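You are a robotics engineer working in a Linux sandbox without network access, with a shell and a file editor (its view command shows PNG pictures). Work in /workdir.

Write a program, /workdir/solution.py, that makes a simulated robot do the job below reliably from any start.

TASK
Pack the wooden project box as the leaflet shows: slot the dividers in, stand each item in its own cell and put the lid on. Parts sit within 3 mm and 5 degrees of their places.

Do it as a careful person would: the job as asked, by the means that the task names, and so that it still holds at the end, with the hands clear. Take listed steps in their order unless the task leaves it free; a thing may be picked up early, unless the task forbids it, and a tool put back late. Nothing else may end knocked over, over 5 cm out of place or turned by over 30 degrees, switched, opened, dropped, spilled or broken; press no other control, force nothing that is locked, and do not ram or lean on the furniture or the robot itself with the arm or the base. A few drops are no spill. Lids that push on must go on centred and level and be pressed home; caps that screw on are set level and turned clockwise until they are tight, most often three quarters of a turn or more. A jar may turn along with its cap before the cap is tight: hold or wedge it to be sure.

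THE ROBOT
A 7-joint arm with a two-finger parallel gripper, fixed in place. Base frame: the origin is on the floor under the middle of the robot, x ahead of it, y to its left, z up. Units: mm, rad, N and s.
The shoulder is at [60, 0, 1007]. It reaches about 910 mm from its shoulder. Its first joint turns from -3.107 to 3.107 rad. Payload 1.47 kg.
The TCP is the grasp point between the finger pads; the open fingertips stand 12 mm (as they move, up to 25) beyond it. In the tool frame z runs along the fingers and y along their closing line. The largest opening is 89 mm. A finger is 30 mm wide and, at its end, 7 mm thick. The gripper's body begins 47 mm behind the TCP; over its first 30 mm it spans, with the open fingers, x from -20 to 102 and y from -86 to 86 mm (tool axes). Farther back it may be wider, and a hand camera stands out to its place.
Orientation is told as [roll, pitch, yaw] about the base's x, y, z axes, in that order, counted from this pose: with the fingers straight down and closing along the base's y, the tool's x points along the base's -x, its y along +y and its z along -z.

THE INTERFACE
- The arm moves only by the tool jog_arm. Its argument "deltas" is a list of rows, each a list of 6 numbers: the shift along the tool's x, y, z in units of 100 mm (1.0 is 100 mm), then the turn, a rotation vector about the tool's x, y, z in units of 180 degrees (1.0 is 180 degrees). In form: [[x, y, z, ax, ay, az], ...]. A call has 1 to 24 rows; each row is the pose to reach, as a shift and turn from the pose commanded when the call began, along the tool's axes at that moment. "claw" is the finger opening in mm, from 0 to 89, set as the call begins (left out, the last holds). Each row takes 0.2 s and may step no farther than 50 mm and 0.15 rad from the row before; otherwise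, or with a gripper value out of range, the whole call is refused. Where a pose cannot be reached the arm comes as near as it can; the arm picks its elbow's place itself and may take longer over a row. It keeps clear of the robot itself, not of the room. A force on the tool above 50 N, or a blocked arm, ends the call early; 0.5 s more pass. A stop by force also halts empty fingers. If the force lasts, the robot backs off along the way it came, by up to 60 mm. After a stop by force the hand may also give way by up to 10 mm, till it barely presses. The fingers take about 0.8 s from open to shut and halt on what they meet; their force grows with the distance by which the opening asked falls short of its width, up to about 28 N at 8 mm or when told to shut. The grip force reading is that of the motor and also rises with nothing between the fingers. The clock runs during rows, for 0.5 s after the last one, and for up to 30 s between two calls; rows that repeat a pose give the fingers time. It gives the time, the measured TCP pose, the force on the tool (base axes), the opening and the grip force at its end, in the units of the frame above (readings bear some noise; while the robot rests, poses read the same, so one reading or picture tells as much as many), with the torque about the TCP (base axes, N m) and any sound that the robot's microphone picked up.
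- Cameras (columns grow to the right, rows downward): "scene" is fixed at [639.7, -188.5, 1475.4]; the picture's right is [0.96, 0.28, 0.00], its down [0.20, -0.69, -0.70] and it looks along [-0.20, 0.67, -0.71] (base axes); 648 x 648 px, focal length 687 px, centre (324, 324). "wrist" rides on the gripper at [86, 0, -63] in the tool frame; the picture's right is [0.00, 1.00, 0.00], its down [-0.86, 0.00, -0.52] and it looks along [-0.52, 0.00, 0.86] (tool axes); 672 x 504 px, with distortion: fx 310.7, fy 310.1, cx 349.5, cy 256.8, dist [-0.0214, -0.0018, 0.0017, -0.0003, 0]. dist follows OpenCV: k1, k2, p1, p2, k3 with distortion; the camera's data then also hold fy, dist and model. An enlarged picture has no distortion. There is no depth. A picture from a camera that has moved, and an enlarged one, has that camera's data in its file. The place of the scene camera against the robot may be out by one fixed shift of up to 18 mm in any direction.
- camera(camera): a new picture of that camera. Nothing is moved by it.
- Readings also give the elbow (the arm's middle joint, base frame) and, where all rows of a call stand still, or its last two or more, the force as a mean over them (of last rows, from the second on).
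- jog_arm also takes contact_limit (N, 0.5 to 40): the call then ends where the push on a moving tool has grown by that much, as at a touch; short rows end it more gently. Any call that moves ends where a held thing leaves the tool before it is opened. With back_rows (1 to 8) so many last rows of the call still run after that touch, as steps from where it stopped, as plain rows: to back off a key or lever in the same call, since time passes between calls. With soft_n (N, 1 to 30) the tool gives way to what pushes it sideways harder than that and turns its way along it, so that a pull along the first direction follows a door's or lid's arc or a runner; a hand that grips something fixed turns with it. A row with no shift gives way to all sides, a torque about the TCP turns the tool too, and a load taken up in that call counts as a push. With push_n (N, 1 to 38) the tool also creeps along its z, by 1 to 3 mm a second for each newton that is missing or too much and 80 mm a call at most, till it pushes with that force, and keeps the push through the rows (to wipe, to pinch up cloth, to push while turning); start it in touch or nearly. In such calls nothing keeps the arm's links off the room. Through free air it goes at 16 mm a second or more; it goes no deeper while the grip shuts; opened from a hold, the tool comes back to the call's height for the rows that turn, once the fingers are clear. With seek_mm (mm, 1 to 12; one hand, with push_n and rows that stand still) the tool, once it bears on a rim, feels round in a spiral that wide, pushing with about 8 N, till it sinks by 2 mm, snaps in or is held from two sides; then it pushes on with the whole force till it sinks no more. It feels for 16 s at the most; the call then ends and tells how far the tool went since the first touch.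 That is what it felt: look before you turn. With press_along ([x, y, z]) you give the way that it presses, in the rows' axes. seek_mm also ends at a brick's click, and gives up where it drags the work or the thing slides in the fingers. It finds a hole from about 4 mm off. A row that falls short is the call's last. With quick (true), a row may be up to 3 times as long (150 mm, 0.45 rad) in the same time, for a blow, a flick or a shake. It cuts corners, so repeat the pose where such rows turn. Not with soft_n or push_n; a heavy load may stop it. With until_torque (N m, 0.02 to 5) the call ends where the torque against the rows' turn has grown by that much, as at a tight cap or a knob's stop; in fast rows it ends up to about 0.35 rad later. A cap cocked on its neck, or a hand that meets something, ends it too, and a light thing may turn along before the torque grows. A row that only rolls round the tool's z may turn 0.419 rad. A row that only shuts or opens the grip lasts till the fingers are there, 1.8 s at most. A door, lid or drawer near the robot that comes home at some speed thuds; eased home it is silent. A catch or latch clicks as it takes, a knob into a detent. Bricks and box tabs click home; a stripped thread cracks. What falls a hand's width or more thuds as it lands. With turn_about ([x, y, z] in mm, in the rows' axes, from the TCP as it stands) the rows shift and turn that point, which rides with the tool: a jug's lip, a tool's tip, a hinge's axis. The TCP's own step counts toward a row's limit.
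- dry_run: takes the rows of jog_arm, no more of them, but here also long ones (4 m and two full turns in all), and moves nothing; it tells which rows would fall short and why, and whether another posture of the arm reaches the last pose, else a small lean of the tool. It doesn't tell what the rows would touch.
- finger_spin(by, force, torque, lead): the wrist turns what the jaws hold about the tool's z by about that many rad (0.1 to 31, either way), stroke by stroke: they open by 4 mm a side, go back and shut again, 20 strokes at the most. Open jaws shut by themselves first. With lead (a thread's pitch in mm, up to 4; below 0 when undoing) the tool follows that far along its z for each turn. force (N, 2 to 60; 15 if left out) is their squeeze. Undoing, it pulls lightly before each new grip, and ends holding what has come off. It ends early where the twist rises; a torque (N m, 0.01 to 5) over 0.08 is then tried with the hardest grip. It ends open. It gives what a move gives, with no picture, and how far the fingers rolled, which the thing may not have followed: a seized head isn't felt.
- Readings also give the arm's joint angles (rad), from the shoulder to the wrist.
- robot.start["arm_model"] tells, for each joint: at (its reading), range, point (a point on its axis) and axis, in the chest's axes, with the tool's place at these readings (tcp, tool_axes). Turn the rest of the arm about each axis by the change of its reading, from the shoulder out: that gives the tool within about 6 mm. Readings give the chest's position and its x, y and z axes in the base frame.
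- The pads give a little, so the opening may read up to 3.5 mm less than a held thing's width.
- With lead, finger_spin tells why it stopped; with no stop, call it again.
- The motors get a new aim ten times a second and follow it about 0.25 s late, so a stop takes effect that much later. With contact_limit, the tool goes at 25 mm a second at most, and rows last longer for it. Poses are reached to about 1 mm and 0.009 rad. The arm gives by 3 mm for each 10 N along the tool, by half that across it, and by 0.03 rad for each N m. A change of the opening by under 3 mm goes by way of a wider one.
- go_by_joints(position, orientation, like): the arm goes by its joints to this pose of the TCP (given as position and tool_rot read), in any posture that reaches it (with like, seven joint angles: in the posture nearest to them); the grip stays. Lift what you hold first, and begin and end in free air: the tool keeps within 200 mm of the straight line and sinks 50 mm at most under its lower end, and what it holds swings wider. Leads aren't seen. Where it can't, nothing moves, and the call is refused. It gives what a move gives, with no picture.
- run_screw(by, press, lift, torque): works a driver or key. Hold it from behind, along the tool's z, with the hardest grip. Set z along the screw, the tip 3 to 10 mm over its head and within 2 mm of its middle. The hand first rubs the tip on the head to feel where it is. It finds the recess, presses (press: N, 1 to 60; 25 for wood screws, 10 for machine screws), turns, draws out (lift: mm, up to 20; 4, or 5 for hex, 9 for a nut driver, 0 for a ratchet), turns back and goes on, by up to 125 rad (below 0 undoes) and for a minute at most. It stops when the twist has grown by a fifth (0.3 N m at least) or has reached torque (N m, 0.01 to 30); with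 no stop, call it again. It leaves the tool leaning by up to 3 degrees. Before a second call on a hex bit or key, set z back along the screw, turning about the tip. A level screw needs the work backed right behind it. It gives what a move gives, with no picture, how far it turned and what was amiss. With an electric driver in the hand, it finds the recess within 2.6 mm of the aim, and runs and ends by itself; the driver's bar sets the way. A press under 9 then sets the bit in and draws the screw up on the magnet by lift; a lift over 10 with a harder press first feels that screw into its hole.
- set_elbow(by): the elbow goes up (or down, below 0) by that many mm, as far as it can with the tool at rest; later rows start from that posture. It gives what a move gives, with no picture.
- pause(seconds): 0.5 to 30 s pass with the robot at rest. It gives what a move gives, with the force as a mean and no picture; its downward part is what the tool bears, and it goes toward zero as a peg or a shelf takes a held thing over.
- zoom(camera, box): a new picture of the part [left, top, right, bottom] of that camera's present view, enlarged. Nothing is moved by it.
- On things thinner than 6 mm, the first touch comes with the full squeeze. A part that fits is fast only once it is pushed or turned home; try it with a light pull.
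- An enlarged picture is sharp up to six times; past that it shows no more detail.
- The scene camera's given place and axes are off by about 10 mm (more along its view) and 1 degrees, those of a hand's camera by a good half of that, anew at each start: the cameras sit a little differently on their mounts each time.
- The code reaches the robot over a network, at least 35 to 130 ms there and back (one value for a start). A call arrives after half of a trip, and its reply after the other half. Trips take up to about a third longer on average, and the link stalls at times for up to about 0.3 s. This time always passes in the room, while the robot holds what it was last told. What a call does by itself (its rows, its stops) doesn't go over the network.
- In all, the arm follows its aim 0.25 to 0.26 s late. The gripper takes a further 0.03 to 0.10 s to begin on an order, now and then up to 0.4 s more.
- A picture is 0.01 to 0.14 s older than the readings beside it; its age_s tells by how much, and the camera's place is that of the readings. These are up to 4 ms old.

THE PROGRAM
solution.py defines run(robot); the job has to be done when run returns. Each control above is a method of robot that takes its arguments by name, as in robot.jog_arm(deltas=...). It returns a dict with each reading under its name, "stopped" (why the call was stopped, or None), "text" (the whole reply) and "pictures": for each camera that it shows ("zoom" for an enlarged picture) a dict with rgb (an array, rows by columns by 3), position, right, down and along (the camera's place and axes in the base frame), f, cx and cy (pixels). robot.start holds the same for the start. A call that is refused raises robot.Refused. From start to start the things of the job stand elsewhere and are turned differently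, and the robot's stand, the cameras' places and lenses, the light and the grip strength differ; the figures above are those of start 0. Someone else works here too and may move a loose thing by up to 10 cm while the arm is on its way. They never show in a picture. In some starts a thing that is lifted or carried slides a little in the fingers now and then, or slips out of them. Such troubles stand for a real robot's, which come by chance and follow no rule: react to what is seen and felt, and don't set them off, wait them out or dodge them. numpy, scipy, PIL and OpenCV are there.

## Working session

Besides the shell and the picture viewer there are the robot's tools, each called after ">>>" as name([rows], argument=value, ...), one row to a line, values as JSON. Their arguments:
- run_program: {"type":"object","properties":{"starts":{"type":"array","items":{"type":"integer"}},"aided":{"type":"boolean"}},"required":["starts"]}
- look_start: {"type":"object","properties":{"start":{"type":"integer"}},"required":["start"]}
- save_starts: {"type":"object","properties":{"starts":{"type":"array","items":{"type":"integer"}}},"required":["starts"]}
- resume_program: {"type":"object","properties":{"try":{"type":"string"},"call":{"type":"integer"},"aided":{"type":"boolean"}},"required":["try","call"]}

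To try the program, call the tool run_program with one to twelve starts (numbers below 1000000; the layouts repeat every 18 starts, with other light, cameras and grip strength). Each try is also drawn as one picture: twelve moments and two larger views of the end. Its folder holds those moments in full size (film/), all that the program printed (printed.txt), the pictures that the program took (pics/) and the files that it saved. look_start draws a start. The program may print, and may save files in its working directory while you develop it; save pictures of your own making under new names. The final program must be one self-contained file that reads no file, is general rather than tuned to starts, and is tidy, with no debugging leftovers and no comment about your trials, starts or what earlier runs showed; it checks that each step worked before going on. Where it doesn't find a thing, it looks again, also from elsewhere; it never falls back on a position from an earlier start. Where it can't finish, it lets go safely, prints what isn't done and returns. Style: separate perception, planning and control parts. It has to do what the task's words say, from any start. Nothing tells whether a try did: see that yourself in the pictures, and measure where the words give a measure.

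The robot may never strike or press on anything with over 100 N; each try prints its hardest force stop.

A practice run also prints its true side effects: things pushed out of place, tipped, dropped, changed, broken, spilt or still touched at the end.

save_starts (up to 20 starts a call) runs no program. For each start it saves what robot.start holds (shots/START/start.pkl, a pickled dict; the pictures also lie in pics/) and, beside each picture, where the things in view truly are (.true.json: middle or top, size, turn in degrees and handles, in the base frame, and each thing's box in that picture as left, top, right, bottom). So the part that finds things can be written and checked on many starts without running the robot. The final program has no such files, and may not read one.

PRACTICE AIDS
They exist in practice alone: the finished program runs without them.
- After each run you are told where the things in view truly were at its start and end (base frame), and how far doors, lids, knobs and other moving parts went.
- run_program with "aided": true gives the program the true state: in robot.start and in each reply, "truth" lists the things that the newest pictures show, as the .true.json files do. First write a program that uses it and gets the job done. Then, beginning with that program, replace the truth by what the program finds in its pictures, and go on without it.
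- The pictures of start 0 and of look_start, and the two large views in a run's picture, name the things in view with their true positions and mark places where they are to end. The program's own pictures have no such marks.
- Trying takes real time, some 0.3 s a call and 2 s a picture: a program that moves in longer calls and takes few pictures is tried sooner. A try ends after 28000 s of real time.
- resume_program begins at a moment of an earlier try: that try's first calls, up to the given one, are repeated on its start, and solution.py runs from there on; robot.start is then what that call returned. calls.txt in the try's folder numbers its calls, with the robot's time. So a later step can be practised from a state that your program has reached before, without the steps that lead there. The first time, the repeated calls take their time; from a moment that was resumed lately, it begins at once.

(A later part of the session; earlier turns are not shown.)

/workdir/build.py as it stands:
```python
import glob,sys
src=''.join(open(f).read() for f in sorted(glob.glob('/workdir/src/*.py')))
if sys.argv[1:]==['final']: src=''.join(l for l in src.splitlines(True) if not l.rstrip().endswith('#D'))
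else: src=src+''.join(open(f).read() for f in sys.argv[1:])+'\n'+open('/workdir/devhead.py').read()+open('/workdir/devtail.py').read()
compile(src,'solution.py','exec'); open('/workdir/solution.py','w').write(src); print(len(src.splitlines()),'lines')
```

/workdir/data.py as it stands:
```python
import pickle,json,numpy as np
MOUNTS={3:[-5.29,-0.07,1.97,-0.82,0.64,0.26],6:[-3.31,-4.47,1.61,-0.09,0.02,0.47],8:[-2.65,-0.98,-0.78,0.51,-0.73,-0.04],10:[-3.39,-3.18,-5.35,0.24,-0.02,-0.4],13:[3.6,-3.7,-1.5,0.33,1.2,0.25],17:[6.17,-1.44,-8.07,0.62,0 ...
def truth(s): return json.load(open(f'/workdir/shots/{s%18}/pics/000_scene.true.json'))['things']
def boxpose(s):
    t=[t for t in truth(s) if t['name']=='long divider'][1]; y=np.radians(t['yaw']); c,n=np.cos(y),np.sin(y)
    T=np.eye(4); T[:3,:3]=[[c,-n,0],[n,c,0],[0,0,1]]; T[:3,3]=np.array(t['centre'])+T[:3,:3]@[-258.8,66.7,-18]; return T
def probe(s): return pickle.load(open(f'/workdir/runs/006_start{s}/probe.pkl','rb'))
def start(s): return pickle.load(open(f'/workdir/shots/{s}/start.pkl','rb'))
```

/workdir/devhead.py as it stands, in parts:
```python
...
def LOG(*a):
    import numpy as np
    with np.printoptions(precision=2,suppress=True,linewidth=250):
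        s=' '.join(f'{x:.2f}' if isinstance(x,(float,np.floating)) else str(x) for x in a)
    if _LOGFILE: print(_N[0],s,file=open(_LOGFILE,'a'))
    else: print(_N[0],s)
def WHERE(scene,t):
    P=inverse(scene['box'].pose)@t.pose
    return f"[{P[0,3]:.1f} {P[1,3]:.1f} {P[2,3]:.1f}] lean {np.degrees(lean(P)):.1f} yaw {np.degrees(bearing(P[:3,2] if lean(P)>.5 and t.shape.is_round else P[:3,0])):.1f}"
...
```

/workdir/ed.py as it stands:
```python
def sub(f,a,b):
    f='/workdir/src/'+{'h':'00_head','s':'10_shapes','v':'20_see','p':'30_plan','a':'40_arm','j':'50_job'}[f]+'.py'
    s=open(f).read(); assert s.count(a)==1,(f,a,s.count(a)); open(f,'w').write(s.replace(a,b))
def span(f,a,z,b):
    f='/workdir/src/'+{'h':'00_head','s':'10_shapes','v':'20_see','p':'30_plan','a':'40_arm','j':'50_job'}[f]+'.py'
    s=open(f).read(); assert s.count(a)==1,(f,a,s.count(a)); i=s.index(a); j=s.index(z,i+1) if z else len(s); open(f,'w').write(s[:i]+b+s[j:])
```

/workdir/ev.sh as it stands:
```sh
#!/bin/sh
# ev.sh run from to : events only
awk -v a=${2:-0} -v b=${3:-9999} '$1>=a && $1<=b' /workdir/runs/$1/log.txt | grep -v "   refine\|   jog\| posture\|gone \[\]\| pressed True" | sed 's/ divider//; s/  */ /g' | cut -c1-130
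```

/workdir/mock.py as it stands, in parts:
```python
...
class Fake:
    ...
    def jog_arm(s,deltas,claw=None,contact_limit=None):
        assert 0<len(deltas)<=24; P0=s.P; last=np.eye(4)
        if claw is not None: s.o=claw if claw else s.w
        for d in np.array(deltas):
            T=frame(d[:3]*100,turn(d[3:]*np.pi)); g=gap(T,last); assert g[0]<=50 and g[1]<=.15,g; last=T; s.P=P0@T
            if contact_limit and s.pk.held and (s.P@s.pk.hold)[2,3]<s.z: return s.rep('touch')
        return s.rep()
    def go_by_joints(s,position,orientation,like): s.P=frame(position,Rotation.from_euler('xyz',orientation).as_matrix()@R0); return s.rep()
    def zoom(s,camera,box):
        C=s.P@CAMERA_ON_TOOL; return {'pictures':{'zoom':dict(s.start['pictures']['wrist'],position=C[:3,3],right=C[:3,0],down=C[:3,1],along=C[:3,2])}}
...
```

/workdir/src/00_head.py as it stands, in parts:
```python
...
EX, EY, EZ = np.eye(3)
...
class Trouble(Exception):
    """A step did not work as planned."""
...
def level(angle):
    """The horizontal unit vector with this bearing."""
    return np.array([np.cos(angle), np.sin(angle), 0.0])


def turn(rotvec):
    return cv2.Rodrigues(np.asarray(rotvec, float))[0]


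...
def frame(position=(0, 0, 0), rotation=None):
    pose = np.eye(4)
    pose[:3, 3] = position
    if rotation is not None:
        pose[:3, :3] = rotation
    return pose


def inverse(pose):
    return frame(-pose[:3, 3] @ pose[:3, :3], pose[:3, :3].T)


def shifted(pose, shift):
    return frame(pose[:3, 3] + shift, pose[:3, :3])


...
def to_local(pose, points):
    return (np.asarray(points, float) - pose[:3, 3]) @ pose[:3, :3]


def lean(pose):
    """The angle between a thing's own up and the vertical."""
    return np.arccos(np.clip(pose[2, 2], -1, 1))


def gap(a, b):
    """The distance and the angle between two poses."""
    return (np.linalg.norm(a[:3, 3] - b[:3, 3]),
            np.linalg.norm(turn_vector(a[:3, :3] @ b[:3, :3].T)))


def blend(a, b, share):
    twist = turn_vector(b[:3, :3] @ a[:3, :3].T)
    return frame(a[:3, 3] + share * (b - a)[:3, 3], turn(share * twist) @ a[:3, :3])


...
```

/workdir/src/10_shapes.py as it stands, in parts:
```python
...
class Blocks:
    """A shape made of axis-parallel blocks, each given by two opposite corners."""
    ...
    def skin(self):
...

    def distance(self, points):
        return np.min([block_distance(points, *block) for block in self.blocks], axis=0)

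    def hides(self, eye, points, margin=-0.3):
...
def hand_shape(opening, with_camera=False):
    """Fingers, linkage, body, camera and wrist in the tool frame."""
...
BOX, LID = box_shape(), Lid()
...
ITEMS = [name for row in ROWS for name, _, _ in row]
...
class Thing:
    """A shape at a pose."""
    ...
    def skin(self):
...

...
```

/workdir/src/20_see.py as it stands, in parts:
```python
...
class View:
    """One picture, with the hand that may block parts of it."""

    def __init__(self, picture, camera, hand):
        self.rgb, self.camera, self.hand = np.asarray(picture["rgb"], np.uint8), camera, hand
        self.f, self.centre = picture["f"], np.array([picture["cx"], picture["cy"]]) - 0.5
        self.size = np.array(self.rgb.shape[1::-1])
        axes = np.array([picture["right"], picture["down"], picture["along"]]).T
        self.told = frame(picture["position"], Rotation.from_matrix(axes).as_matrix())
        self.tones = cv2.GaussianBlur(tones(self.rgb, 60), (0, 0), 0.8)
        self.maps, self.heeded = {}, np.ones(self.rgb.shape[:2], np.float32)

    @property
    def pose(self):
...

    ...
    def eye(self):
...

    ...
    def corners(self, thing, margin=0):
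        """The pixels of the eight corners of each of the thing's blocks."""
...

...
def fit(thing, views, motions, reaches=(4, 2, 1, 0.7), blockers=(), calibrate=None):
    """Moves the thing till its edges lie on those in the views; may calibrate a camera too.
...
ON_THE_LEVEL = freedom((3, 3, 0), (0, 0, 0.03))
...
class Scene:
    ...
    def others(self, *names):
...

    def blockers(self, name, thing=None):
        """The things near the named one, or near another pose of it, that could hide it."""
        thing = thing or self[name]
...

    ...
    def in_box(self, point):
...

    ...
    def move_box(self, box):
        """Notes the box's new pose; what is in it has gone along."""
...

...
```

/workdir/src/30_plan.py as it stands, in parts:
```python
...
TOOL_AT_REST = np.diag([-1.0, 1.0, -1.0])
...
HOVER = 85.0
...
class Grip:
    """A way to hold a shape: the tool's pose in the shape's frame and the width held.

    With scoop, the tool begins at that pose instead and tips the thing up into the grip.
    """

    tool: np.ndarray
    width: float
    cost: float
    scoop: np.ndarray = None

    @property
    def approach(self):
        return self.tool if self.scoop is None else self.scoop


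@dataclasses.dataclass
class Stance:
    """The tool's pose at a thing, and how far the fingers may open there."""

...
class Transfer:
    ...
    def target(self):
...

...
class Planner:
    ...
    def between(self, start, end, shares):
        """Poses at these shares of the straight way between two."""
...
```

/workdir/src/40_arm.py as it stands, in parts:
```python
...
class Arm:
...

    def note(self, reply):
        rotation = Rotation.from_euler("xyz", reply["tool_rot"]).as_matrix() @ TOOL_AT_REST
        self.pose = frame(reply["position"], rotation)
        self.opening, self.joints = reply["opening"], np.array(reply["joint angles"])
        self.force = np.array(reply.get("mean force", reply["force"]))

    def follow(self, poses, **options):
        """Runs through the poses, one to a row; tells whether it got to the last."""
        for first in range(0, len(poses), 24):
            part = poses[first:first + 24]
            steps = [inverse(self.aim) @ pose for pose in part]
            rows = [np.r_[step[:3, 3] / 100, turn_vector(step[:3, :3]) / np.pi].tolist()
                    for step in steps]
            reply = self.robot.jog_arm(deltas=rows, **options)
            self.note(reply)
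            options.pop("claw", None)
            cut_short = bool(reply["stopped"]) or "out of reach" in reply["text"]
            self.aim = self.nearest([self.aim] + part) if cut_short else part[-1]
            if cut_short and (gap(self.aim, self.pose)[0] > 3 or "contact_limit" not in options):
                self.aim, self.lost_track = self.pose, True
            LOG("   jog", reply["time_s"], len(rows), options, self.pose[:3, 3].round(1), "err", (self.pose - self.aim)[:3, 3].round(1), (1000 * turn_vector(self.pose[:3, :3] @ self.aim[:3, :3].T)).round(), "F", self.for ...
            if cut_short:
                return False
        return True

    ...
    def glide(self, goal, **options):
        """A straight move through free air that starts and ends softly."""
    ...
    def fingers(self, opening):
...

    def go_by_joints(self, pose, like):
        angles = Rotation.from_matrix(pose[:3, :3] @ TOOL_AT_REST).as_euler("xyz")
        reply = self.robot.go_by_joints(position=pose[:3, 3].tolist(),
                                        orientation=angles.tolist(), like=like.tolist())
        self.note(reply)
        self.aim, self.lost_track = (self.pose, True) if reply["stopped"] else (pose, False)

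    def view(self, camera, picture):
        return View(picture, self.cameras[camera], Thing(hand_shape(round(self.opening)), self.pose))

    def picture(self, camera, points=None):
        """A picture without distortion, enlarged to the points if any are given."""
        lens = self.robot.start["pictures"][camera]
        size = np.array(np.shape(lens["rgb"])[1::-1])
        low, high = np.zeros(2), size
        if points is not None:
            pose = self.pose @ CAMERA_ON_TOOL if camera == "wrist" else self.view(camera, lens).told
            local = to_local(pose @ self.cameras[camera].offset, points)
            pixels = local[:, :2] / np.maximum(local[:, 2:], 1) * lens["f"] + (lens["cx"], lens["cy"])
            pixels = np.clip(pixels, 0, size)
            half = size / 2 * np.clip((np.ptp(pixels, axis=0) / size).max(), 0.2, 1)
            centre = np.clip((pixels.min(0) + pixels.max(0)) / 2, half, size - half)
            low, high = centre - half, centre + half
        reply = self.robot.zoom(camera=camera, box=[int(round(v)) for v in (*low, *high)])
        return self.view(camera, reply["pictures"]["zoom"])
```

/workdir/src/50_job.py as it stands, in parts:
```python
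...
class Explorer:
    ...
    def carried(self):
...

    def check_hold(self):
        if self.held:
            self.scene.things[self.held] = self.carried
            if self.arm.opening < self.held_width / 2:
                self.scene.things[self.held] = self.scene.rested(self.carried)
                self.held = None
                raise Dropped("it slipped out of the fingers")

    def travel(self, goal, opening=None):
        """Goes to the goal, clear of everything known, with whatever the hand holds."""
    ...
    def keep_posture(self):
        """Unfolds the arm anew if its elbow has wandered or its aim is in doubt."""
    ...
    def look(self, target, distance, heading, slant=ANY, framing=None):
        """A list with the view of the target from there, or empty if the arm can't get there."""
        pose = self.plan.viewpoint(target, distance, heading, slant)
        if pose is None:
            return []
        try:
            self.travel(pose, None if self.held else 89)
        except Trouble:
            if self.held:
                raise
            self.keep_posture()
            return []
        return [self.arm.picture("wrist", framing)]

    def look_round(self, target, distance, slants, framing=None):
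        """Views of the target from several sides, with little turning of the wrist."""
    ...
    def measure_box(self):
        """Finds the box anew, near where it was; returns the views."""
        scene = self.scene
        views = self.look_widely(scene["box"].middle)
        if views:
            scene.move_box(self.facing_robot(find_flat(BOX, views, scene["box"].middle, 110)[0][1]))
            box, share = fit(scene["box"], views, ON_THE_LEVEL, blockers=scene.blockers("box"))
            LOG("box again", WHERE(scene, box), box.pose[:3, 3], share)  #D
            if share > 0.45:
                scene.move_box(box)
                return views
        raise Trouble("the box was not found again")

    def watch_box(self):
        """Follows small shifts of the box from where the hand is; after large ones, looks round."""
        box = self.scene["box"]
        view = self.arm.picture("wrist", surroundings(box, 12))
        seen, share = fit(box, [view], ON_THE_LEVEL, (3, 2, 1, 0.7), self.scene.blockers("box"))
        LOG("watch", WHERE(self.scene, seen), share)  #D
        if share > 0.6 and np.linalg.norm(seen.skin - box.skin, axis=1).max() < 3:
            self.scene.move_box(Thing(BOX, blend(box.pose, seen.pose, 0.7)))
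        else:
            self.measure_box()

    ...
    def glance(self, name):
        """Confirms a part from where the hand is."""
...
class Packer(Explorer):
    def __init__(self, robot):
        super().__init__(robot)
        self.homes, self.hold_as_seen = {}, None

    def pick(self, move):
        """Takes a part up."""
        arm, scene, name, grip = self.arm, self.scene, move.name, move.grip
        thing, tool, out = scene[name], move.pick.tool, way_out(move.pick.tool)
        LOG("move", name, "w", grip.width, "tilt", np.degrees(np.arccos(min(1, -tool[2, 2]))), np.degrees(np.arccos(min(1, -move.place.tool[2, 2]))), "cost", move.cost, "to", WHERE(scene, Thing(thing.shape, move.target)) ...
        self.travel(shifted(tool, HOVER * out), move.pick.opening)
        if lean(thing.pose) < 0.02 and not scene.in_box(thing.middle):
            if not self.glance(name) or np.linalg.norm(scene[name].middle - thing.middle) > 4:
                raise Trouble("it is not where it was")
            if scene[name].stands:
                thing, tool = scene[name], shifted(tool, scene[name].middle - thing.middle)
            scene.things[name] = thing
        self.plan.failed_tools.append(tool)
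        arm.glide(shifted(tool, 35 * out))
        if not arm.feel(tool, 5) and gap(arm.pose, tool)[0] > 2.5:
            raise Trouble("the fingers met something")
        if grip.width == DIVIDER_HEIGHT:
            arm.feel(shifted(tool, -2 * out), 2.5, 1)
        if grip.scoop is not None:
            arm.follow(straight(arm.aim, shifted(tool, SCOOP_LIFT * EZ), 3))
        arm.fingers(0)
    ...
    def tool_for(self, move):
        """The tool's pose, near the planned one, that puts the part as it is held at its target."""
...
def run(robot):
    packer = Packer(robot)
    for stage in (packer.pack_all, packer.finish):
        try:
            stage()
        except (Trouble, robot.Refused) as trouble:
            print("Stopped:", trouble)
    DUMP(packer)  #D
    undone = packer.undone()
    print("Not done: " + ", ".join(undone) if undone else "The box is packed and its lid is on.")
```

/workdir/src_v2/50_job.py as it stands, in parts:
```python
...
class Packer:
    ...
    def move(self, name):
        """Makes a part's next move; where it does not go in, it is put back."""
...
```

```bash
cd /workdir && cat src/00_head.py devhead.py devtail.py; grep -n "\.hand\b" -r src dev.py ds.py fd.py
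```

```text
"""Packs the wooden project box: dividers, twelve items in their cells, lid.

The file has four parts: the shapes of the things, perception (fitting those shapes to
pictures), planning (reach, clearance, grasps) and control (the arm and the job's steps).
Units are mm, rad, N and s; poses are 4 x 4 matrices in the base frame.
"""
import copy
import dataclasses
import functools
import itertools

import cv2
import numpy as np
from scipy.optimize import least_squares
from scipy.spatial.transform import Rotation

EX, EY, EZ = np.eye(3)
QUARTER = np.pi / 2


class Trouble(Exception):
    """A step did not work as planned."""


# ----------------------------------------------------------------------------------------
# Geometry
# ----------------------------------------------------------------------------------------

def unit(v):
    return v / (np.linalg.norm(v, axis=-1, keepdims=True) + 1e-12)


def wrap(angle, period=2 * np.pi):
    return (angle + period / 2) % period - period / 2


def bearing(v):
    return np.arctan2(v[1], v[0])


def level(angle):
    """The horizontal unit vector with this bearing."""
    return np.array([np.cos(angle), np.sin(angle), 0.0])


def turn(rotvec):
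    return cv2.Rodrigues(np.asarray(rotvec, float))[0]


def turn_vector(matrix):
    return Rotation.from_matrix(matrix).as_rotvec()


def turn_between(a, b):
    """The least rotation that takes direction a to direction b."""
    axis = np.cross(a, b)
    return turn(unit(axis) * np.arctan2(np.linalg.norm(axis), a @ b))


def frame(position=(0, 0, 0), rotation=None):
    pose = np.eye(4)
    pose[:3, 3] = position
    if rotation is not None:
        pose[:3, :3] = rotation
    return pose


def inverse(pose):
    return frame(-pose[:3, 3] @ pose[:3, :3], pose[:3, :3].T)


def shifted(pose, shift):
    return frame(pose[:3, 3] + shift, pose[:3, :3])


def to_world(pose, points):
    return np.asarray(points, float) @ pose[:3, :3].T + pose[:3, 3]


def to_local(pose, points):
    return (np.asarray(points, float) - pose[:3, 3]) @ pose[:3, :3]


def lean(pose):
    """The angle between a thing's own up and the vertical."""
    return np.arccos(np.clip(pose[2, 2], -1, 1))


def gap(a, b):
    """The distance and the angle between two poses."""
    return (np.linalg.norm(a[:3, 3] - b[:3, 3]),
            np.linalg.norm(turn_vector(a[:3, :3] @ b[:3, :3].T)))


def blend(a, b, share):
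    twist = turn_vector(b[:3, :3] @ a[:3, :3].T)
    return frame(a[:3, 3] + share * (b - a)[:3, 3], turn(share * twist) @ a[:3, :3])


def straight(a, b, step, angle_step=0.03):
    """Evenly spaced poses from a, which is left out, to b."""
    distance, angle = gap(a, b)
    count = int(np.ceil(max(distance / step, angle / angle_step, 1)))
    return [blend(a, b, share) for share in np.linspace(0, 1, count + 1)[1:]]


def eased(distance, angle):
    """Shares of a move, one to a row, that start and end softly within the rows' limits."""
    full_rows = max(distance / 42, angle / 0.14, 0.01)
    rows = np.arange(np.ceil(full_rows + 4 if full_rows > 4 else 4 * np.sqrt(full_rows))) + 0.5
    speeds = np.minimum(np.minimum(rows, rows[::-1]), 4)
    return np.cumsum(speeds) / speeds.sum()


def lattice(*axes):
    return np.stack(np.meshgrid(*axes, indexing="ij"), -1).reshape(-1, len(axes)).astype(float)


def block_distance(points, low, high):
    """Signed distance of points from an axis-parallel block."""
    d = np.maximum(np.asarray(low) - points, points - np.asarray(high))
    return np.linalg.norm(np.maximum(d, 0), axis=-1) + np.minimum(d.max(-1), 0)


def block_hides(eye, points, low, high):
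    """Which points an axis-parallel block hides from the eye."""
    ray = points - eye + 1e-9
    a, b = (np.asarray(low) - eye) / ray, (np.asarray(high) - eye) / ray
    enter, leave = np.minimum(a, b).max(-1), np.maximum(a, b).min(-1)
    return (enter < leave) & (enter < 1) & (leave > 0)


import sys as _sys, time as _time
def LOG(*a):
    import numpy as np
    with np.printoptions(precision=2,suppress=True,linewidth=250):
        s=' '.join(f'{x:.2f}' if isinstance(x,(float,np.floating)) else str(x) for x in a)
    if _LOGFILE: print(_N[0],s,file=open(_LOGFILE,'a'))
    else: print(_N[0],s)
def WHERE(scene,t):
    P=inverse(scene['box'].pose)@t.pose
    return f"[{P[0,3]:.1f} {P[1,3]:.1f} {P[2,3]:.1f}] lean {np.degrees(lean(P)):.1f} yaw {np.degrees(bearing(P[:3,2] if lean(P)>.5 and t.shape.is_round else P[:3,0])):.1f}"
_LOGFILE=None; _N=[0]

def DUMP(p):
    import pickle
    if _LOGFILE: pickle.dump((_N[0],{n:t.pose for n,t in p.scene.things.items()},{n:(c.error,c.gain) for n,c in p.arm.cameras.items()}),open('state.pkl','ab'))

_run = run
class _Rec:
    def __init__(s, r):
        import pickle
        s._r = r; s.start = r.start; s.Refused = r.Refused; s._f = open('rec.pkl', 'wb'); s._put('start', {}, r.start)
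    def _put(s, name, kw, rep):
        import pickle
        rep = dict(rep)
        rep['pictures'] = {k: dict(p, rgb=cv2.imencode('.png', np.asarray(p['rgb']), [cv2.IMWRITE_PNG_COMPRESSION, 1])[1]) for k, p in rep.get('pictures', {}).items()}
        pickle.dump((name, kw, rep), s._f); s._f.flush()
    def __getattr__(s, name):
        def f(**kw):
            _N[0] += 1
            rep = getattr(s._r, name)(**kw); s._put(name, kw, rep); return rep
        return f
def run(robot):
    global _LOGFILE
    _LOGFILE = 'log.txt'; t = _time.process_time()
    try: _run(_Rec(robot))
    finally: LOG('cpu', _time.process_time() - t)
src/20_see.py:64:        self.rgb, self.camera, self.hand = np.asarray(picture["rgb"], np.uint8), camera, hand
src/20_see.py:94:        return inside & self.unblocked(points, (self.hand, *blockers))
src/20_see.py:133:        for corners in self.corners(self.hand, 1):
```

```bash
cd /workdir && cat > e.py <<'E'
from ed import *
sub('v','''    """One picture, with the hand that may block parts of it."""

    def __init__(self, picture, camera, hand):
        self.rgb, self.camera, self.hand = np.asarray(picture["rgb"], np.uint8), camera, hand
''','''    """One picture, with the hand and its load, which may screen parts of it."""

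    def __init__(self, picture, camera, screens):
        self.rgb, self.camera, self.screens = np.asarray(picture["rgb"], np.uint8), camera, screens
''')
sub('v','(self.hand, *blockers)','(*self.screens, *blockers)')
sub('v','''        for corners in self.corners(self.hand, 1):
''','''        for corners in np.vstack([self.corners(screen, 1) for screen in self.screens]):
''')
sub('s','''    def distance(self, points):
        return self.shape.distance(to_local(self.pose, points))
''','''    @property
    def bounds(self):
        """The least block that holds the thing."""
        return Thing(Blocks([(self.shape.skin.min(0), self.shape.skin.max(0))]), self.pose)

    def distance(self, points):
        return self.shape.distance(to_local(self.pose, points))
''')
sub('a','''    def view(self, camera, picture):
        return View(picture, self.cameras[camera], Thing(hand_shape(round(self.opening)), self.pose))

    def picture(self, camera, points=None):
''','''    def view(self, camera, picture, load=()):
        hand = Thing(hand_shape(round(self.opening)), self.pose)
        return View(picture, self.cameras[camera], [hand, *load])

    def picture(self, camera, points=None, load=()):
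''')
sub('a','''        reply = self.robot.zoom(camera=camera, box=[int(round(v)) for v in (*low, *high)])
        return self.view(camera, reply["pictures"]["zoom"])
''','''        reply = self.call("zoom", camera=camera, box=[int(round(v)) for v in (*low, *high)])
        return self.view(camera, reply["pictures"]["zoom"], load)
''')
sub('a','''    def note(self, reply):
''','''    def call(self, control, **arguments):
        try:
            return getattr(self.robot, control)(**arguments)
        except self.robot.Refused as refusal:
            raise Trouble(f"the robot refused: {refusal}") from refusal

    def note(self, reply):
''')
sub('a','self.robot.jog_arm(deltas=rows, **options)','self.call("jog_arm", deltas=rows, **options)')
sub('a','''    def go_by_joints(self, pose, like):
        angles = Rotation.from_matrix(pose[:3, :3] @ TOOL_AT_REST).as_euler("xyz")
        reply = self.robot.go_by_joints(position=pose[:3, 3].tolist(),
                                        orientation=angles.tolist(), like=like.tolist())
        self.note(reply)
        self.aim, self.lost_track = (self.pose, True) if reply["stopped"] else (pose, False)
''','''    def go_by_joints(self, pose, like):
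        """Goes to the pose in a posture like the given one. If there is no way, the arm stays."""
        angles = Rotation.from_matrix(pose[:3, :3] @ TOOL_AT_REST).as_euler("xyz")
        with contextlib.suppress(Trouble):
            reply = self.call("go_by_joints", position=pose[:3, 3].tolist(),
                              orientation=angles.tolist(), like=like.tolist())
            self.note(reply)
            self.aim, self.lost_track = (self.pose, True) if reply["stopped"] else (pose, False)
''')
sub('h','import copy\n','import contextlib\nimport copy\n')
sub('j','''        if pose is None:
            return []
        try:
            self.travel(pose, None if self.held else 89)
        except Trouble:
            if self.held:
                raise
            self.keep_posture()
            return []
        return [self.arm.picture("wrist", framing)]
''','''        if pose is None:
            return []
        if self.held:
            self.travel(pose)
            return [self.arm.picture("wrist", framing, self.load)]
        try:
            self.travel(pose, 89)
        except Trouble:
            self.keep_posture()
            return []
        return [self.arm.picture("wrist", framing)]
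''')
sub('j','''    def check_hold(self):
''','''    @property
    def load(self):
        """What the hand holds in its camera's way. The lid is clear."""
        return [] if self.held in (None, "lid") else [self.carried.bounds]

    def check_hold(self):
''')
sub('j','''            box, share = fit(scene["box"], views, ON_THE_LEVEL, blockers=scene.blockers("box"))
''','''            contents = [thing for thing in scene.others("box", "board", "table", self.held)
                        if scene.in_box(thing.middle)]
            box, share = fit(scene["box"], views, ON_THE_LEVEL, blockers=contents)
''')
sub('j','''        if share > 0.6 and np.linalg.norm(seen.skin - box.skin, axis=1).max() < 3:
            self.scene.move_box(Thing(BOX, blend(box.pose, seen.pose, 0.7)))
        else:
''','''        moved = np.linalg.norm(seen.skin - box.skin, axis=1).max()
        if share > 0.6 and moved < 3:
            self.scene.move_box(Thing(BOX, blend(box.pose, seen.pose, 0.7)))
        elif share > 0.8:
            self.scene.move_box(seen)
        else:
''')
sub('j','''        if lean(thing.pose) < 0.02 and not scene.in_box(thing.middle):
            if not self.glance(name) or np.linalg.norm(scene[name].middle - thing.middle) > 4:
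                raise Trouble("it is not where it was")
            if scene[name].stands:
                thing, tool = scene[name], shifted(tool, scene[name].middle - thing.middle)
            scene.things[name] = thing
''','''        if lean(thing.pose) < 0.02 and not scene.in_box(thing.middle):
            self.make_sure_of(name)
            thing, tool = scene[name], shifted(tool, scene[name].middle - thing.middle)
''')
sub('j','''        self.homes, self.hold_as_seen = {}, None

''','''        self.homes, self.hold_as_seen, self.doubted = {}, None, np.eye(4)

    def make_sure_of(self, name):
        """A last glance at a part. It casts doubt on a pose only once: a full look overrules it."""
        scene, thing = self.scene, self.scene[name]
        there = self.glance(name) and np.linalg.norm(scene[name].middle - thing.middle) < 4
        if not (there and scene[name].stands):
            scene.things[name] = thing
        if not there and gap(thing.pose, self.doubted)[0] > 3:
            self.doubted = thing.pose
            raise Trouble("it is not where it was")

''')
sub('j','''        except (Trouble, robot.Refused) as trouble:
            print("Stopped:", trouble)
''','''        except Exception as trouble:  # whatever ends the work, the hand still has to let go
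            print("Stopped:", trouble)
            import traceback; LOG(traceback.format_exc())  #D
''')
E
python3 e.py && sed -i "s/v=View(l\['pic'\],cam,Thing(\(.*\)@R0))); v.tag/v=View(l['pic'],cam,[Thing(\1@R0))]); v.tag/; s/return View(p,cam,Thing(\(.*\),P))$/return View(p,cam,[Thing(\1,P)])/" dev.py && grep -n "View(" dev.py ds.py fd.py && python3 mock.py 2>&1 | tail -8
```

```text
dev.py:12:            v=View(l['pic'],cam,[Thing(hand_shape(round(l['opening'])),frame(l['pos'],Rotation.from_euler('xyz',l['rot']).as_matrix()@R0))]); v.tag=l['tag']; v.truth=l['truth']; out.append(v)
dev.py:60:    return View(p,cam,[Thing(hand_shape(round(o),R[n][1]['camera']=='scene'),P)])
ds.py:22:            yield run,k,W,[View(dict(p,rgb=cv2.imdecode(p['rgb'],-1)),c,Thing(hand_shape(round(o)),P)) for p,(P,o) in pics]
move purple spool w 34.0 tilt 0.0 0.0 cost 0.7222919648636648 to [26.0 -0.0 5.0] lean 0.0 yaw 40.0
move teal spool w 34.0 tilt 0.0 0.0 cost 0.967829967798582 to [78.0 -0.0 5.0] lean 0.0 yaw 10.0
move edge slicker w 17.6 tilt 0.0 0.0 cost 1.145725204393174 to [-78.0 -50.0 5.0] lean 0.0 yaw 90.0
move beeswax stick w 32.0 tilt 0.0 0.0 cost 0.531720152961763 to [-26.0 -50.0 5.0] lean 0.0 yaw 90.0
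move rivet tin w 35.8 tilt 0.0 0.0 cost 0.8399430604885777 to [26.0 -50.0 5.0] lean 0.0 yaw 90.0
move leather stamp w 17.6 tilt 0.0 0.0 cost 1.3962870789258397 to [78.0 -50.0 5.0] lean 0.0 yaw 90.0
move lid w 23.0 tilt 20.00000000000001 19.999999999999993 cost 0.9719554616819495 to [0.0 0.0 65.2] lean 0.0 yaw -0.0
undone []
```

```bash
cd /workdir && cat > e.py <<'E'
from ed import *
sub('j','''            contents = [thing for thing in scene.others("box", "board", "table", self.held)
                        if scene.in_box(thing.middle)]
            box, share = fit(scene["box"], views, ON_THE_LEVEL, blockers=contents)
''','''            box, share = fit(scene["box"], views, ON_THE_LEVEL, blockers=scene.blockers("box"))
''')
E
python3 e.py; sed -i 's/c,Thing(hand_shape(round(o)),P))/c,[Thing(hand_shape(round(o)),P)])/' ds.py
cat > x2.py <<'E'


_set_down=Packer.set_down; _pack=Packer.pack; _done=set(); _rng=[]; FAKE=[]; STOP=None; CHANCE=1; FAKE_CHANCE=0
def _sd(self,move):
    arm=self.arm
    if not _rng: _rng.append(np.random.default_rng(SEED+int(abs(arm.robot.start["pictures"]["scene"]["position"][0])*100)))
    r=_rng[0]
    if move.name not in _done and self.scene.in_box(move.target[:3,3]):
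        _done.add(move.name); f=min(1,r.uniform(*FRAC))
        if move.name in DROPS and r.uniform()<(1 if move.name=="lid" else CHANCE):
            self.travel(shifted(self.plan.between(arm.aim,shifted(self.tool_for(move),HOVER*EZ),[f])[0],2*EZ))
            LOG("DROP",move.name,f,WHERE(self.scene,self.carried)); print("DROP",move.name,round(f,2))
            arm.follow([shifted(arm.aim,k*r.normal(size=3)*(1,1,0)) for k in (1,2,3)],claw=arm.opening+10)
            arm.glide(shifted(arm.aim,30*EZ))
            arm.fingers(0); self.check_hold()
        elif move.name in FAKE and r.uniform()<FAKE_CHANCE:
            b=self.scene["box"].pose; new=frame(b[:3,3]+40*level(r.uniform(0,7)),turn(r.uniform(-.1,.1)*EZ)@b[:3,:3])
            LOG("FAKE",move.name,b[:3,3]); print("FAKE",move.name)
            move.place.tool=new@inverse(b)@move.place.tool; self.scene.move_box(Thing(BOX,new))
    return _set_down(self,move)
def _pk(self,name):
    if name==STOP: raise KeyError("end of test")
    _pack(self,name)
Packer.set_down=_sd; Packer.pack=_pk
E
cat > x3.py <<'E'
DROPS=ITEMS+["lid"]; CHANCE=0.35; SEED=5; FRAC=(0.0,1.1); FAKE=["long divider 2","short divider 2","green spool"]; FAKE_CHANCE=0.3
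E
python3 build.py x2.py x3.py
```

```text
2301 lines
```

>>> run_program(starts=[3,10,17,6,1,4], aided=true)

```text
start 3: the program ran to its end; ended at 1042 s after 463 calls; force stops 0; side effects: none; picture: runs/014_start3/film.png
truly, at the start (base frame, mm): long divider middle [667.0, 9.0, 767.0], turned -45.0 degrees; long divider middle [689.0, 31.0, 767.0], turned -45.0 degrees; short divider middle [601.0, -57.0, 767.0], turned -45.0 degrees; short divider middle [623.0, -35.0, 767.0], turned -45.0 degrees; short divider middle [645.0, -13.0, 767.0], turned -45.0 degrees; small dye bottle middle [362.0, 270.0, 778.0], turned 151.0 degrees; small dye bottle middle [154.0, 498.0, 755.0], turned -134.0 degrees; small dye bottle middle [220.0, 349.0, 778.0], turned -128.0 degrees; small dye bottle middle [372.0, 431.0, 778.0], turned -173.0 degrees; waxed thread spool middle [414.0, 483.0, 777.0], turned -4.0 degrees; waxed thread spool middle [315.0, 361.0, 777.0], turned 134.0 degrees; waxed thread spool middle [243.0, 573.0, 768.0], turned -114.0 degrees; waxed thread spool middle [412.0, 166.0, 777.0], turned -89.0 degrees; edge slicker middle [270.0, 293.0, 778.0], turned -21.0 degrees; beeswax stick middle [520.0, 115.0, 776.0], turned -86.0 degrees; rivet tin middle [137.0, 386.0, 776.0], turned 82.0 degrees
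truly, at the end (base frame, mm): long divider middle [534.0, 248.0, 772.0], turned -45.0 degrees; long divider middle [569.0, 283.0, 772.0], turned -45.0 degrees; short divider middle [588.0, 228.0, 772.0], turned 45.0 degrees; short divider middle [552.0, 265.0, 772.0], turned 45.0 degrees; short divider middle [515.0, 303.0, 772.0], turned 45.0 degrees; small dye bottle middle [532.0, 356.0, 783.0], turned 117.0 degrees; small dye bottle middle [569.0, 319.0, 783.0], turned 40.0 degrees; small dye bottle middle [606.0, 281.0, 783.0], turned -153.0 degrees; small dye bottle middle [641.0, 245.0, 783.0], turned 133.0 degrees; waxed thread spool middle [496.0, 321.0, 782.0], turned -89.0 degrees; waxed thread spool middle [533.0, 284.0, 782.0], turned 79.0 degrees; waxed thread spool middle [569.0, 247.0, 782.0], turned 170.0 degrees; waxed thread spool middle [606.0, 210.0, 782.0], turned -154.0 degrees; edge slicker middle [460.0, 286.0, 783.0], turned -27.0 degrees; beeswax stick middle [497.0, 248.0, 781.0], turned 0.0 degrees; rivet tin middle [534.0, 211.0, 781.0], turned 47.0 degrees
FAKE long divider 2
DROP black bottle 0.11
black bottle: it slipped out of the fingers
DROP beeswax stick 0.49
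beeswax stick: it slipped out of the fingers
DROP lid 0.4
lid: it slipped out of the fingers
The box is packed and its lid is on.

start 10: the program ran to its end; ended at 1610 s after 622 calls; force stops 0; side effects: none; picture: runs/014_start10/film.png
truly, at the start (base frame, mm): long divider middle [528.0, -115.0, 767.0], turned -90.0 degrees; long divider middle [559.0, -115.0, 767.0], turned -90.0 degrees; short divider middle [435.0, -115.0, 767.0], turned -90.0 degrees; short divider middle [466.0, -115.0, 767.0], turned -90.0 degrees; short divider middle [497.0, -115.0, 767.0], turned -90.0 degrees; small dye bottle middle [528.0, 506.0, 778.0], turned 52.0 degrees; small dye bottle middle [572.0, 446.0, 778.0], turned -98.0 degrees; small dye bottle middle [495.0, 70.0, 778.0], turned 106.0 degrees; small dye bottle middle [418.0, 599.0, 755.0], turned 178.0 degrees; waxed thread spool middle [509.0, 396.0, 777.0], turned -86.0 degrees; waxed thread spool middle [432.0, 453.0, 777.0], turned -160.0 degrees; waxed thread spool middle [691.0, 391.0, 777.0], turned 77.0 degrees; waxed thread spool middle [428.0, 342.0, 777.0], turned 34.0 degrees; edge slicker middle [684.0, 542.0, 778.0], turned -56.0 degrees; beeswax stick middle [579.0, 587.0, 767.0], turned -154.0 degrees; rivet tin middle [681.0, 318.0, 776.0], turned -138.0 degrees
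truly, at the end (base frame, mm): long divider middle [600.0, 144.0, 772.0], turned -90.0 degrees; long divider middle [649.0, 145.0, 772.0], turned -90.0 degrees; short divider middle [624.0, 92.0, 772.0], turned 0.0 degrees; short divider middle [624.0, 145.0, 772.0], turned 0.0 degrees; short divider middle [624.0, 196.0, 772.0], turned 0.0 degrees; small dye bottle middle [673.0, 222.0, 783.0], turned 42.0 degrees; small dye bottle middle [673.0, 170.0, 783.0], turned -138.0 degrees; small dye bottle middle [674.0, 119.0, 783.0], turned 96.0 degrees; small dye bottle middle [674.0, 66.0, 783.0], turned -135.0 degrees; waxed thread spool middle [624.0, 222.0, 782.0], turned -35.0 degrees; waxed thread spool middle [624.0, 170.0, 782.0], turned -115.0 degrees; waxed thread spool middle [624.0, 118.0, 782.0], turned 96.0 degrees; waxed thread spool middle [624.0, 67.0, 782.0], turned 145.0 degrees; edge slicker middle [574.0, 222.0, 783.0], turned -143.0 degrees; beeswax stick middle [573.0, 170.0, 781.0], turned 70.0 degrees; rivet tin middle [648.0, 285.0, 767.0], turned -179.0 degrees
green spool: it slipped out of the fingers
DROP teal spool 0.79
teal spool: it slipped out of the fingers
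edge slicker: it slipped out of the fingers
DROP beeswax stick 0.14
beeswax stick: it slipped out of the fingers
beeswax stick: it slipped out of the fingers
DROP rivet tin 0.31
rivet tin: it slipped out of the fingers
rivet tin: it was not found
rivet tin: it was not found
rivet tin: it was not found
Stopped: the rivet tin could not be packed
Not done: rivet tin, lid

start 17: the program ran to its end; ended at 1319 s after 555 calls; force stops 0; side effects: none; picture: runs/014_start17/film.png
truly, at the start (base frame, mm): long divider middle [525.0, 221.0, 767.0], turned -45.0 degrees; long divider middle [547.0, 243.0, 767.0], turned -45.0 degrees; short divider middle [460.0, 155.0, 767.0], turned -45.0 degrees; short divider middle [482.0, 177.0, 767.0], turned -45.0 degrees; short divider middle [504.0, 199.0, 767.0], turned -45.0 degrees; small dye bottle middle [395.0, 304.0, 778.0], turned 131.0 degrees; small dye bottle middle [154.0, 655.0, 778.0], turned 111.0 degrees; small dye bottle middle [91.0, 540.0, 778.0], turned -6.0 degrees; small dye bottle middle [133.0, 461.0, 778.0], turned -125.0 degrees; waxed thread spool middle [212.0, 382.0, 777.0], turned 54.0 degrees; waxed thread spool middle [226.0, 705.0, 777.0], turned -82.0 degrees; waxed thread spool middle [69.0, 743.0, 768.0], turned -110.0 degrees; waxed thread spool middle [292.0, 354.0, 777.0], turned 17.0 degrees; edge slicker middle [296.0, 682.0, 778.0], turned 14.0 degrees; beeswax stick middle [3.0, 683.0, 756.0], turned 46.0 degrees; rivet tin middle [225.0, 472.0, 776.0], turned -22.0 degrees
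truly, at the end (base frame, mm): long divider middle [393.0, 456.0, 772.0], turned -45.0 degrees; long divider middle [428.0, 492.0, 772.0], turned -45.0 degrees; short divider middle [447.0, 437.0, 772.0], turned 45.0 degrees; short divider middle [411.0, 474.0, 772.0], turned 45.0 degrees; short divider middle [373.0, 511.0, 772.0], turned 45.0 degrees; small dye bottle middle [390.0, 563.0, 783.0], turned 176.0 degrees; small dye bottle middle [426.0, 528.0, 783.0], turned -13.0 degrees; small dye bottle middle [464.0, 491.0, 783.0], turned -65.0 degrees; small dye bottle middle [500.0, 453.0, 783.0], turned -120.0 degrees; waxed thread spool middle [355.0, 529.0, 782.0], turned 119.0 degrees; waxed thread spool middle [392.0, 492.0, 782.0], turned -140.0 degrees; waxed thread spool middle [428.0, 455.0, 782.0], turned -90.0 degrees; waxed thread spool middle [466.0, 418.0, 782.0], turned 82.0 degrees; edge slicker middle [320.0, 494.0, 783.0], turned -12.0 degrees; beeswax stick middle [357.0, 457.0, 781.0], turned 77.0 degrees; rivet tin middle [393.0, 420.0, 781.0], turned -48.0 degrees
DROP orange bottle 0.95
orange bottle: it slipped out of the fingers
DROP blue bottle 0.83
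blue bottle: it slipped out of the fingers
DROP green spool 0.05
green spool: it slipped out of the fingers
DROP purple spool 0.32
purple spool: it slipped out of the fingers
DROP lid 0.94
lid: it slipped out of the fingers
The box is packed and its lid is on.

start 6: the program ran to its end; ended at 1395 s after 619 calls; force stops 0; side effects: none; picture: runs/014_start6/film.png
truly, at the start (base frame, mm): long divider middle [596.0, 221.0, 767.0], turned -45.0 degrees; long divider middle [618.0, 243.0, 767.0], turned -45.0 degrees; short divider middle [530.0, 155.0, 767.0], turned -45.0 degrees; short divider middle [552.0, 177.0, 767.0], turned -45.0 degrees; short divider middle [574.0, 199.0, 767.0], turned -45.0 degrees; small dye bottle middle [314.0, 704.0, 778.0], turned 64.0 degrees; small dye bottle middle [92.0, 715.0, 769.0], turned 31.0 degrees; small dye bottle middle [232.0, 502.0, 778.0], turned 111.0 degrees; small dye bottle middle [280.0, 761.0, 778.0], turned -34.0 degrees; waxed thread spool middle [351.0, 662.0, 777.0], turned 139.0 degrees; waxed thread spool middle [151.0, 551.0, 777.0], turned -168.0 degrees; waxed thread spool middle [194.0, 816.0, 757.0], turned 43.0 degrees; waxed thread spool middle [267.0, 379.0, 777.0], turned 161.0 degrees; edge slicker middle [255.0, 442.0, 778.0], turned 138.0 degrees; beeswax stick middle [218.0, 587.0, 776.0], turned 12.0 degrees; rivet tin middle [298.0, 623.0, 776.0], turned 110.0 degrees
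truly, at the end (base frame, mm): long divider middle [462.0, 456.0, 772.0], turned -45.0 degrees; long divider middle [497.0, 491.0, 772.0], turned -45.0 degrees; short divider middle [516.0, 437.0, 772.0], turned 45.0 degrees; short divider middle [479.0, 474.0, 772.0], turned 45.0 degrees; short divider middle [443.0, 511.0, 772.0], turned 45.0 degrees; small dye bottle middle [460.0, 564.0, 783.0], turned -1.0 degrees; small dye bottle middle [496.0, 527.0, 783.0], turned -14.0 degrees; small dye bottle middle [533.0, 491.0, 783.0], turned 92.0 degrees; small dye bottle middle [570.0, 454.0, 783.0], turned 22.0 degrees; waxed thread spool middle [424.0, 529.0, 782.0], turned -166.0 degrees; waxed thread spool middle [460.0, 493.0, 782.0], turned -148.0 degrees; waxed thread spool middle [498.0, 456.0, 782.0], turned 68.0 degrees; waxed thread spool middle [534.0, 419.0, 782.0], turned -134.0 degrees; edge slicker middle [389.0, 493.0, 783.0], turned 101.0 degrees; beeswax stick middle [425.0, 457.0, 781.0], turned -18.0 degrees; rivet tin middle [463.0, 421.0, 781.0], turned 40.0 degrees
DROP red bottle 1
red bottle: it slipped out of the fingers
DROP blue bottle 0.04
blue bottle: it slipped out of the fingers
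DROP black bottle 0.2
black bottle: it slipped out of the fingers
DROP green spool 1
green spool: it slipped out of the fingers
DROP purple spool 0.27
purple spool: it slipped out of the fingers
DROP edge slicker 0.27
edge slicker: it slipped out of the fingers
DROP beeswax stick 1
beeswax stick: it slipped out of the fingers
DROP rivet tin 0.69
rivet tin: it slipped out of the fingers
edge slicker: the fingers met something
DROP lid 0.63
lid: it slipped out of the fingers
The box is packed and its lid is on.

start 1: the program ran to its end; ended at 1129 s after 535 calls; force stops 0; side effects: none; picture: runs/014_start1/film.png
truly, at the start (base frame, mm): long divider middle [528.0, -65.0, 767.0], turned -90.0 degrees; long divider middle [559.0, -65.0, 767.0], turned -90.0 degrees; short divider middle [435.0, -65.0, 767.0], turned -90.0 degrees; short divider middle [466.0, -65.0, 767.0], turned -90.0 degrees; short divider middle [497.0, -65.0, 767.0], turned -90.0 degrees; small dye bottle middle [490.0, 100.0, 778.0], turned 171.0 degrees; small dye bottle middle [489.0, 611.0, 769.0], turned -135.0 degrees; small dye bottle middle [453.0, 181.0, 778.0], turned 38.0 degrees; small dye bottle middle [607.0, 426.0, 778.0], turned -98.0 degrees; waxed thread spool middle [567.0, 640.0, 768.0], turned -24.0 degrees; waxed thread spool middle [503.0, 412.0, 777.0], turned -99.0 degrees; waxed thread spool middle [701.0, 461.0, 777.0], turned -162.0 degrees; waxed thread spool middle [406.0, 268.0, 777.0], turned 66.0 degrees; edge slicker middle [468.0, 249.0, 778.0], turned -150.0 degrees; beeswax stick middle [433.0, 417.0, 776.0], turned -35.0 degrees; rivet tin middle [660.0, 525.0, 776.0], turned -22.0 degrees
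truly, at the end (base frame, mm): long divider middle [602.0, 195.0, 772.0], turned -90.0 degrees; long divider middle [652.0, 195.0, 772.0], turned -90.0 degrees; short divider middle [627.0, 143.0, 772.0], turned 0.0 degrees; short divider middle [627.0, 195.0, 772.0], turned 0.0 degrees; short divider middle [626.0, 248.0, 772.0], turned 0.0 degrees; small dye bottle middle [675.0, 274.0, 783.0], turned -155.0 degrees; small dye bottle middle [675.0, 222.0, 783.0], turned 162.0 degrees; small dye bottle middle [675.0, 170.0, 783.0], turned 19.0 degrees; small dye bottle middle [676.0, 117.0, 783.0], turned -85.0 degrees; waxed thread spool middle [626.0, 273.0, 782.0], turned 26.0 degrees; waxed thread spool middle [627.0, 221.0, 782.0], turned -132.0 degrees; waxed thread spool middle [626.0, 170.0, 782.0], turned -152.0 degrees; waxed thread spool middle [627.0, 116.0, 782.0], turned 106.0 degrees; edge slicker middle [576.0, 274.0, 783.0], turned -179.0 degrees; beeswax stick middle [576.0, 222.0, 781.0], turned -84.0 degrees; rivet tin middle [576.0, 169.0, 781.0], turned -67.0 degrees
FAKE long divider 2
DROP red bottle 0.52
red bottle: it slipped out of the fingers
DROP orange bottle 0.32
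orange bottle: it slipped out of the fingers
black bottle: the fingers did not close on it
DROP black bottle 0.37
black bottle: it slipped out of the fingers
DROP green spool 0.41
green spool: it slipped out of the fingers
DROP rivet tin 0.05
rivet tin: it slipped out of the fingers
DROP lid 0.2
lid: it slipped out of the fingers
The box is packed and its lid is on.

start 4: the program ran to its end; ended at 1965 s after 806 calls; force stops 0; side effects: none; picture: runs/014_start4/film.png
truly, at the start (base frame, mm): long divider middle [525.0, 80.0, 767.0], turned -45.0 degrees; long divider middle [547.0, 102.0, 767.0], turned -45.0 degrees; short divider middle [460.0, 14.0, 767.0], turned -45.0 degrees; short divider middle [482.0, 36.0, 767.0], turned -45.0 degrees; short divider middle [503.0, 58.0, 767.0], turned -45.0 degrees; small dye bottle middle [250.0, 261.0, 778.0], turned -92.0 degrees; small dye bottle middle [130.0, 659.0, 769.0], turned -44.0 degrees; small dye bottle middle [269.0, 177.0, 778.0], turned -168.0 degrees; small dye bottle middle [281.0, 514.0, 778.0], turned 166.0 degrees; waxed thread spool middle [337.0, 222.0, 777.0], turned 115.0 degrees; waxed thread spool middle [110.0, 484.0, 777.0], turned -128.0 degrees; waxed thread spool middle [165.0, 435.0, 777.0], turned -138.0 degrees; waxed thread spool middle [224.0, 605.0, 777.0], turned -98.0 degrees; edge slicker middle [73.0, 530.0, 778.0], turned 48.0 degrees; beeswax stick middle [-9.0, 513.0, 767.0], turned -53.0 degrees; rivet tin middle [60.0, 590.0, 767.0], turned 54.0 degrees
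truly, at the end (base frame, mm): long divider middle [390.0, 315.0, 772.0], turned -45.0 degrees; long divider middle [425.0, 351.0, 772.0], turned -45.0 degrees; short divider middle [444.0, 297.0, 772.0], turned 45.0 degrees; short divider middle [407.0, 333.0, 772.0], turned 45.0 degrees; short divider middle [371.0, 369.0, 772.0], turned 45.0 degrees; small dye bottle middle [388.0, 424.0, 783.0], turned -47.0 degrees; small dye bottle middle [423.0, 387.0, 783.0], turned -76.0 degrees; small dye bottle middle [461.0, 351.0, 783.0], turned -129.0 degrees; small dye bottle middle [497.0, 314.0, 783.0], turned -176.0 degrees; waxed thread spool middle [351.0, 387.0, 782.0], turned -136.0 degrees; waxed thread spool middle [388.0, 351.0, 782.0], turned -113.0 degrees; waxed thread spool middle [426.0, 314.0, 782.0], turned -122.0 degrees; waxed thread spool middle [464.0, 278.0, 782.0], turned 37.0 degrees; edge slicker middle [316.0, 352.0, 783.0], turned 3.0 degrees; beeswax stick middle [353.0, 316.0, 781.0], turned -112.0 degrees; rivet tin middle [390.0, 280.0, 781.0], turned 10.0 degrees
long divider 2: it slipped out of the fingers
DROP red bottle 0.41
red bottle: it slipped out of the fingers
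DROP orange bottle 0.95
orange bottle: it slipped out of the fingers
DROP blue bottle 0.94
blue bottle: it slipped out of the fingers
DROP teal spool 0.66
teal spool: it slipped out of the fingers
DROP beeswax stick 0.37
beeswax stick: it slipped out of the fingers
beeswax stick: it slipped out of the fingers
DROP leather stamp 0.25
leather stamp: it slipped out of the fingers
cream spool: it slipped out of the fingers
red bottle: the hand cannot get at it
red bottle: the fingers did not close on it
red bottle: the fingers met something
red bottle: the fingers met something
red bottle: the fingers met something
DROP lid 0.52
lid: it slipped out of the fingers
The box is packed and its lid is on.
```

```bash
cd /workdir; python3 build.py >/dev/null; sh ev.sh 014_start10 | grep -n "" | sed -n '/DROP rivet/,$p' | cut -d: -f2- | head -60
```

```text
454 DROP rivet tin 0.31 [-111.9 24.9 86.2] lean 0.3 yaw 80.6
457 TROUBLE rivet tin it slipped out of the fingers
461 find rivet tin 0.51 [82.5 435.1 8.9] lean 90.0 yaw -177.6
461 confirm rivet tin 0 0 None
471 find rivet tin 0.36 [-209.5 157.7 17.9] lean 90.0 yaw 179.7
477 confirm rivet tin 3 0.33 [-210.9 166.2 17.9] lean 90.0 yaw -178.7
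483 find rivet tin 0.51 [-374.4 507.1 8.9] lean 90.0 yaw -1.6
483 confirm rivet tin 0 0 None
493 find rivet tin 0.40 [60.5 369.3 8.9] lean 90.0 yaw 179.6
493 confirm rivet tin 0 0 None
505 find rivet tin 0.37 [-59.9 405.6 8.9] lean 90.0 yaw -22.6
505 confirm rivet tin 0 0 None
505 TROUBLE! rivet tin it was not found
505 move leather stamp w 17.60 tilt 20.00 20.00 cost 1.33 to [-255.7 -126.3 0.0] lean 0.0 yaw 129.9
507 confirm leather stamp 1 0.76 [-312.0 79.7 0.0] lean 0.0 yaw 89.9
510 grip leather stamp 17.70 17.60
514 stand [0.9 0.24 0. ]
518 confirm leather stamp 1 0.78 [-255.3 -126.5 0.0] lean 0.0 yaw 129.9
522 confirm leather stamp 2 0.80 [-255.1 -126.6 0.0] lean 0.0 yaw 129.9
524 move leather stamp w 17.60 tilt 0.00 0.00 cost 1.39 to [78.0 -50.0 5.0] lean 0.0 yaw 90.0
526 confirm leather stamp 1 0.70 [-255.1 -126.9 0.0] lean 0.0 yaw 129.9
529 grip leather stamp 17.90 17.60
532 watch [0.1 0.3 0.0] lean 0.0 yaw 0.0 0.86
535 stand [ 0.72 -0.7 -0.2 ]
539 confirm leather stamp 1 0.55 [77.9 -49.6 5.0] lean 0.0 yaw 90.0
549 find rivet tin 0.32 [-159.3 158.0 17.9] lean 90.0 yaw -0.7
555 find rivet tin 0.46 [-370.1 503.9 8.9] lean 90.0 yaw 3.5
555 confirm rivet tin 0 0 None
565 find rivet tin 0.38 [61.1 367.5 8.9] lean 90.0 yaw 179.4
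565 confirm rivet tin 0 0 None
577 find rivet tin 0.39 [-60.9 404.0 8.9] lean 90.0 yaw -20.4
577 confirm rivet tin 0 0 None
577 TROUBLE! rivet tin it was not found
587 find rivet tin 0.34 [-209.9 157.3 17.9] lean 90.0 yaw 179.8
593 confirm rivet tin 3 0.34 [-256.0 164.7 17.9] lean 90.0 yaw 0.5
601 find rivet tin 0.42 [-54.0 456.2 8.9] lean 90.0 yaw -4.0
601 confirm rivet tin 0 0 None
611 find rivet tin 0.39 [5.8 368.1 8.9] lean 90.0 yaw 0.4
611 confirm rivet tin 0 0 None
621 find rivet tin 0.35 [162.5 415.7 10.2] lean 95.6 yaw 156.0
621 confirm rivet tin 0 0 None
621 TROUBLE! rivet tin it was not found
621 Traceback (most recent call last):
622 cpu 554.20
```

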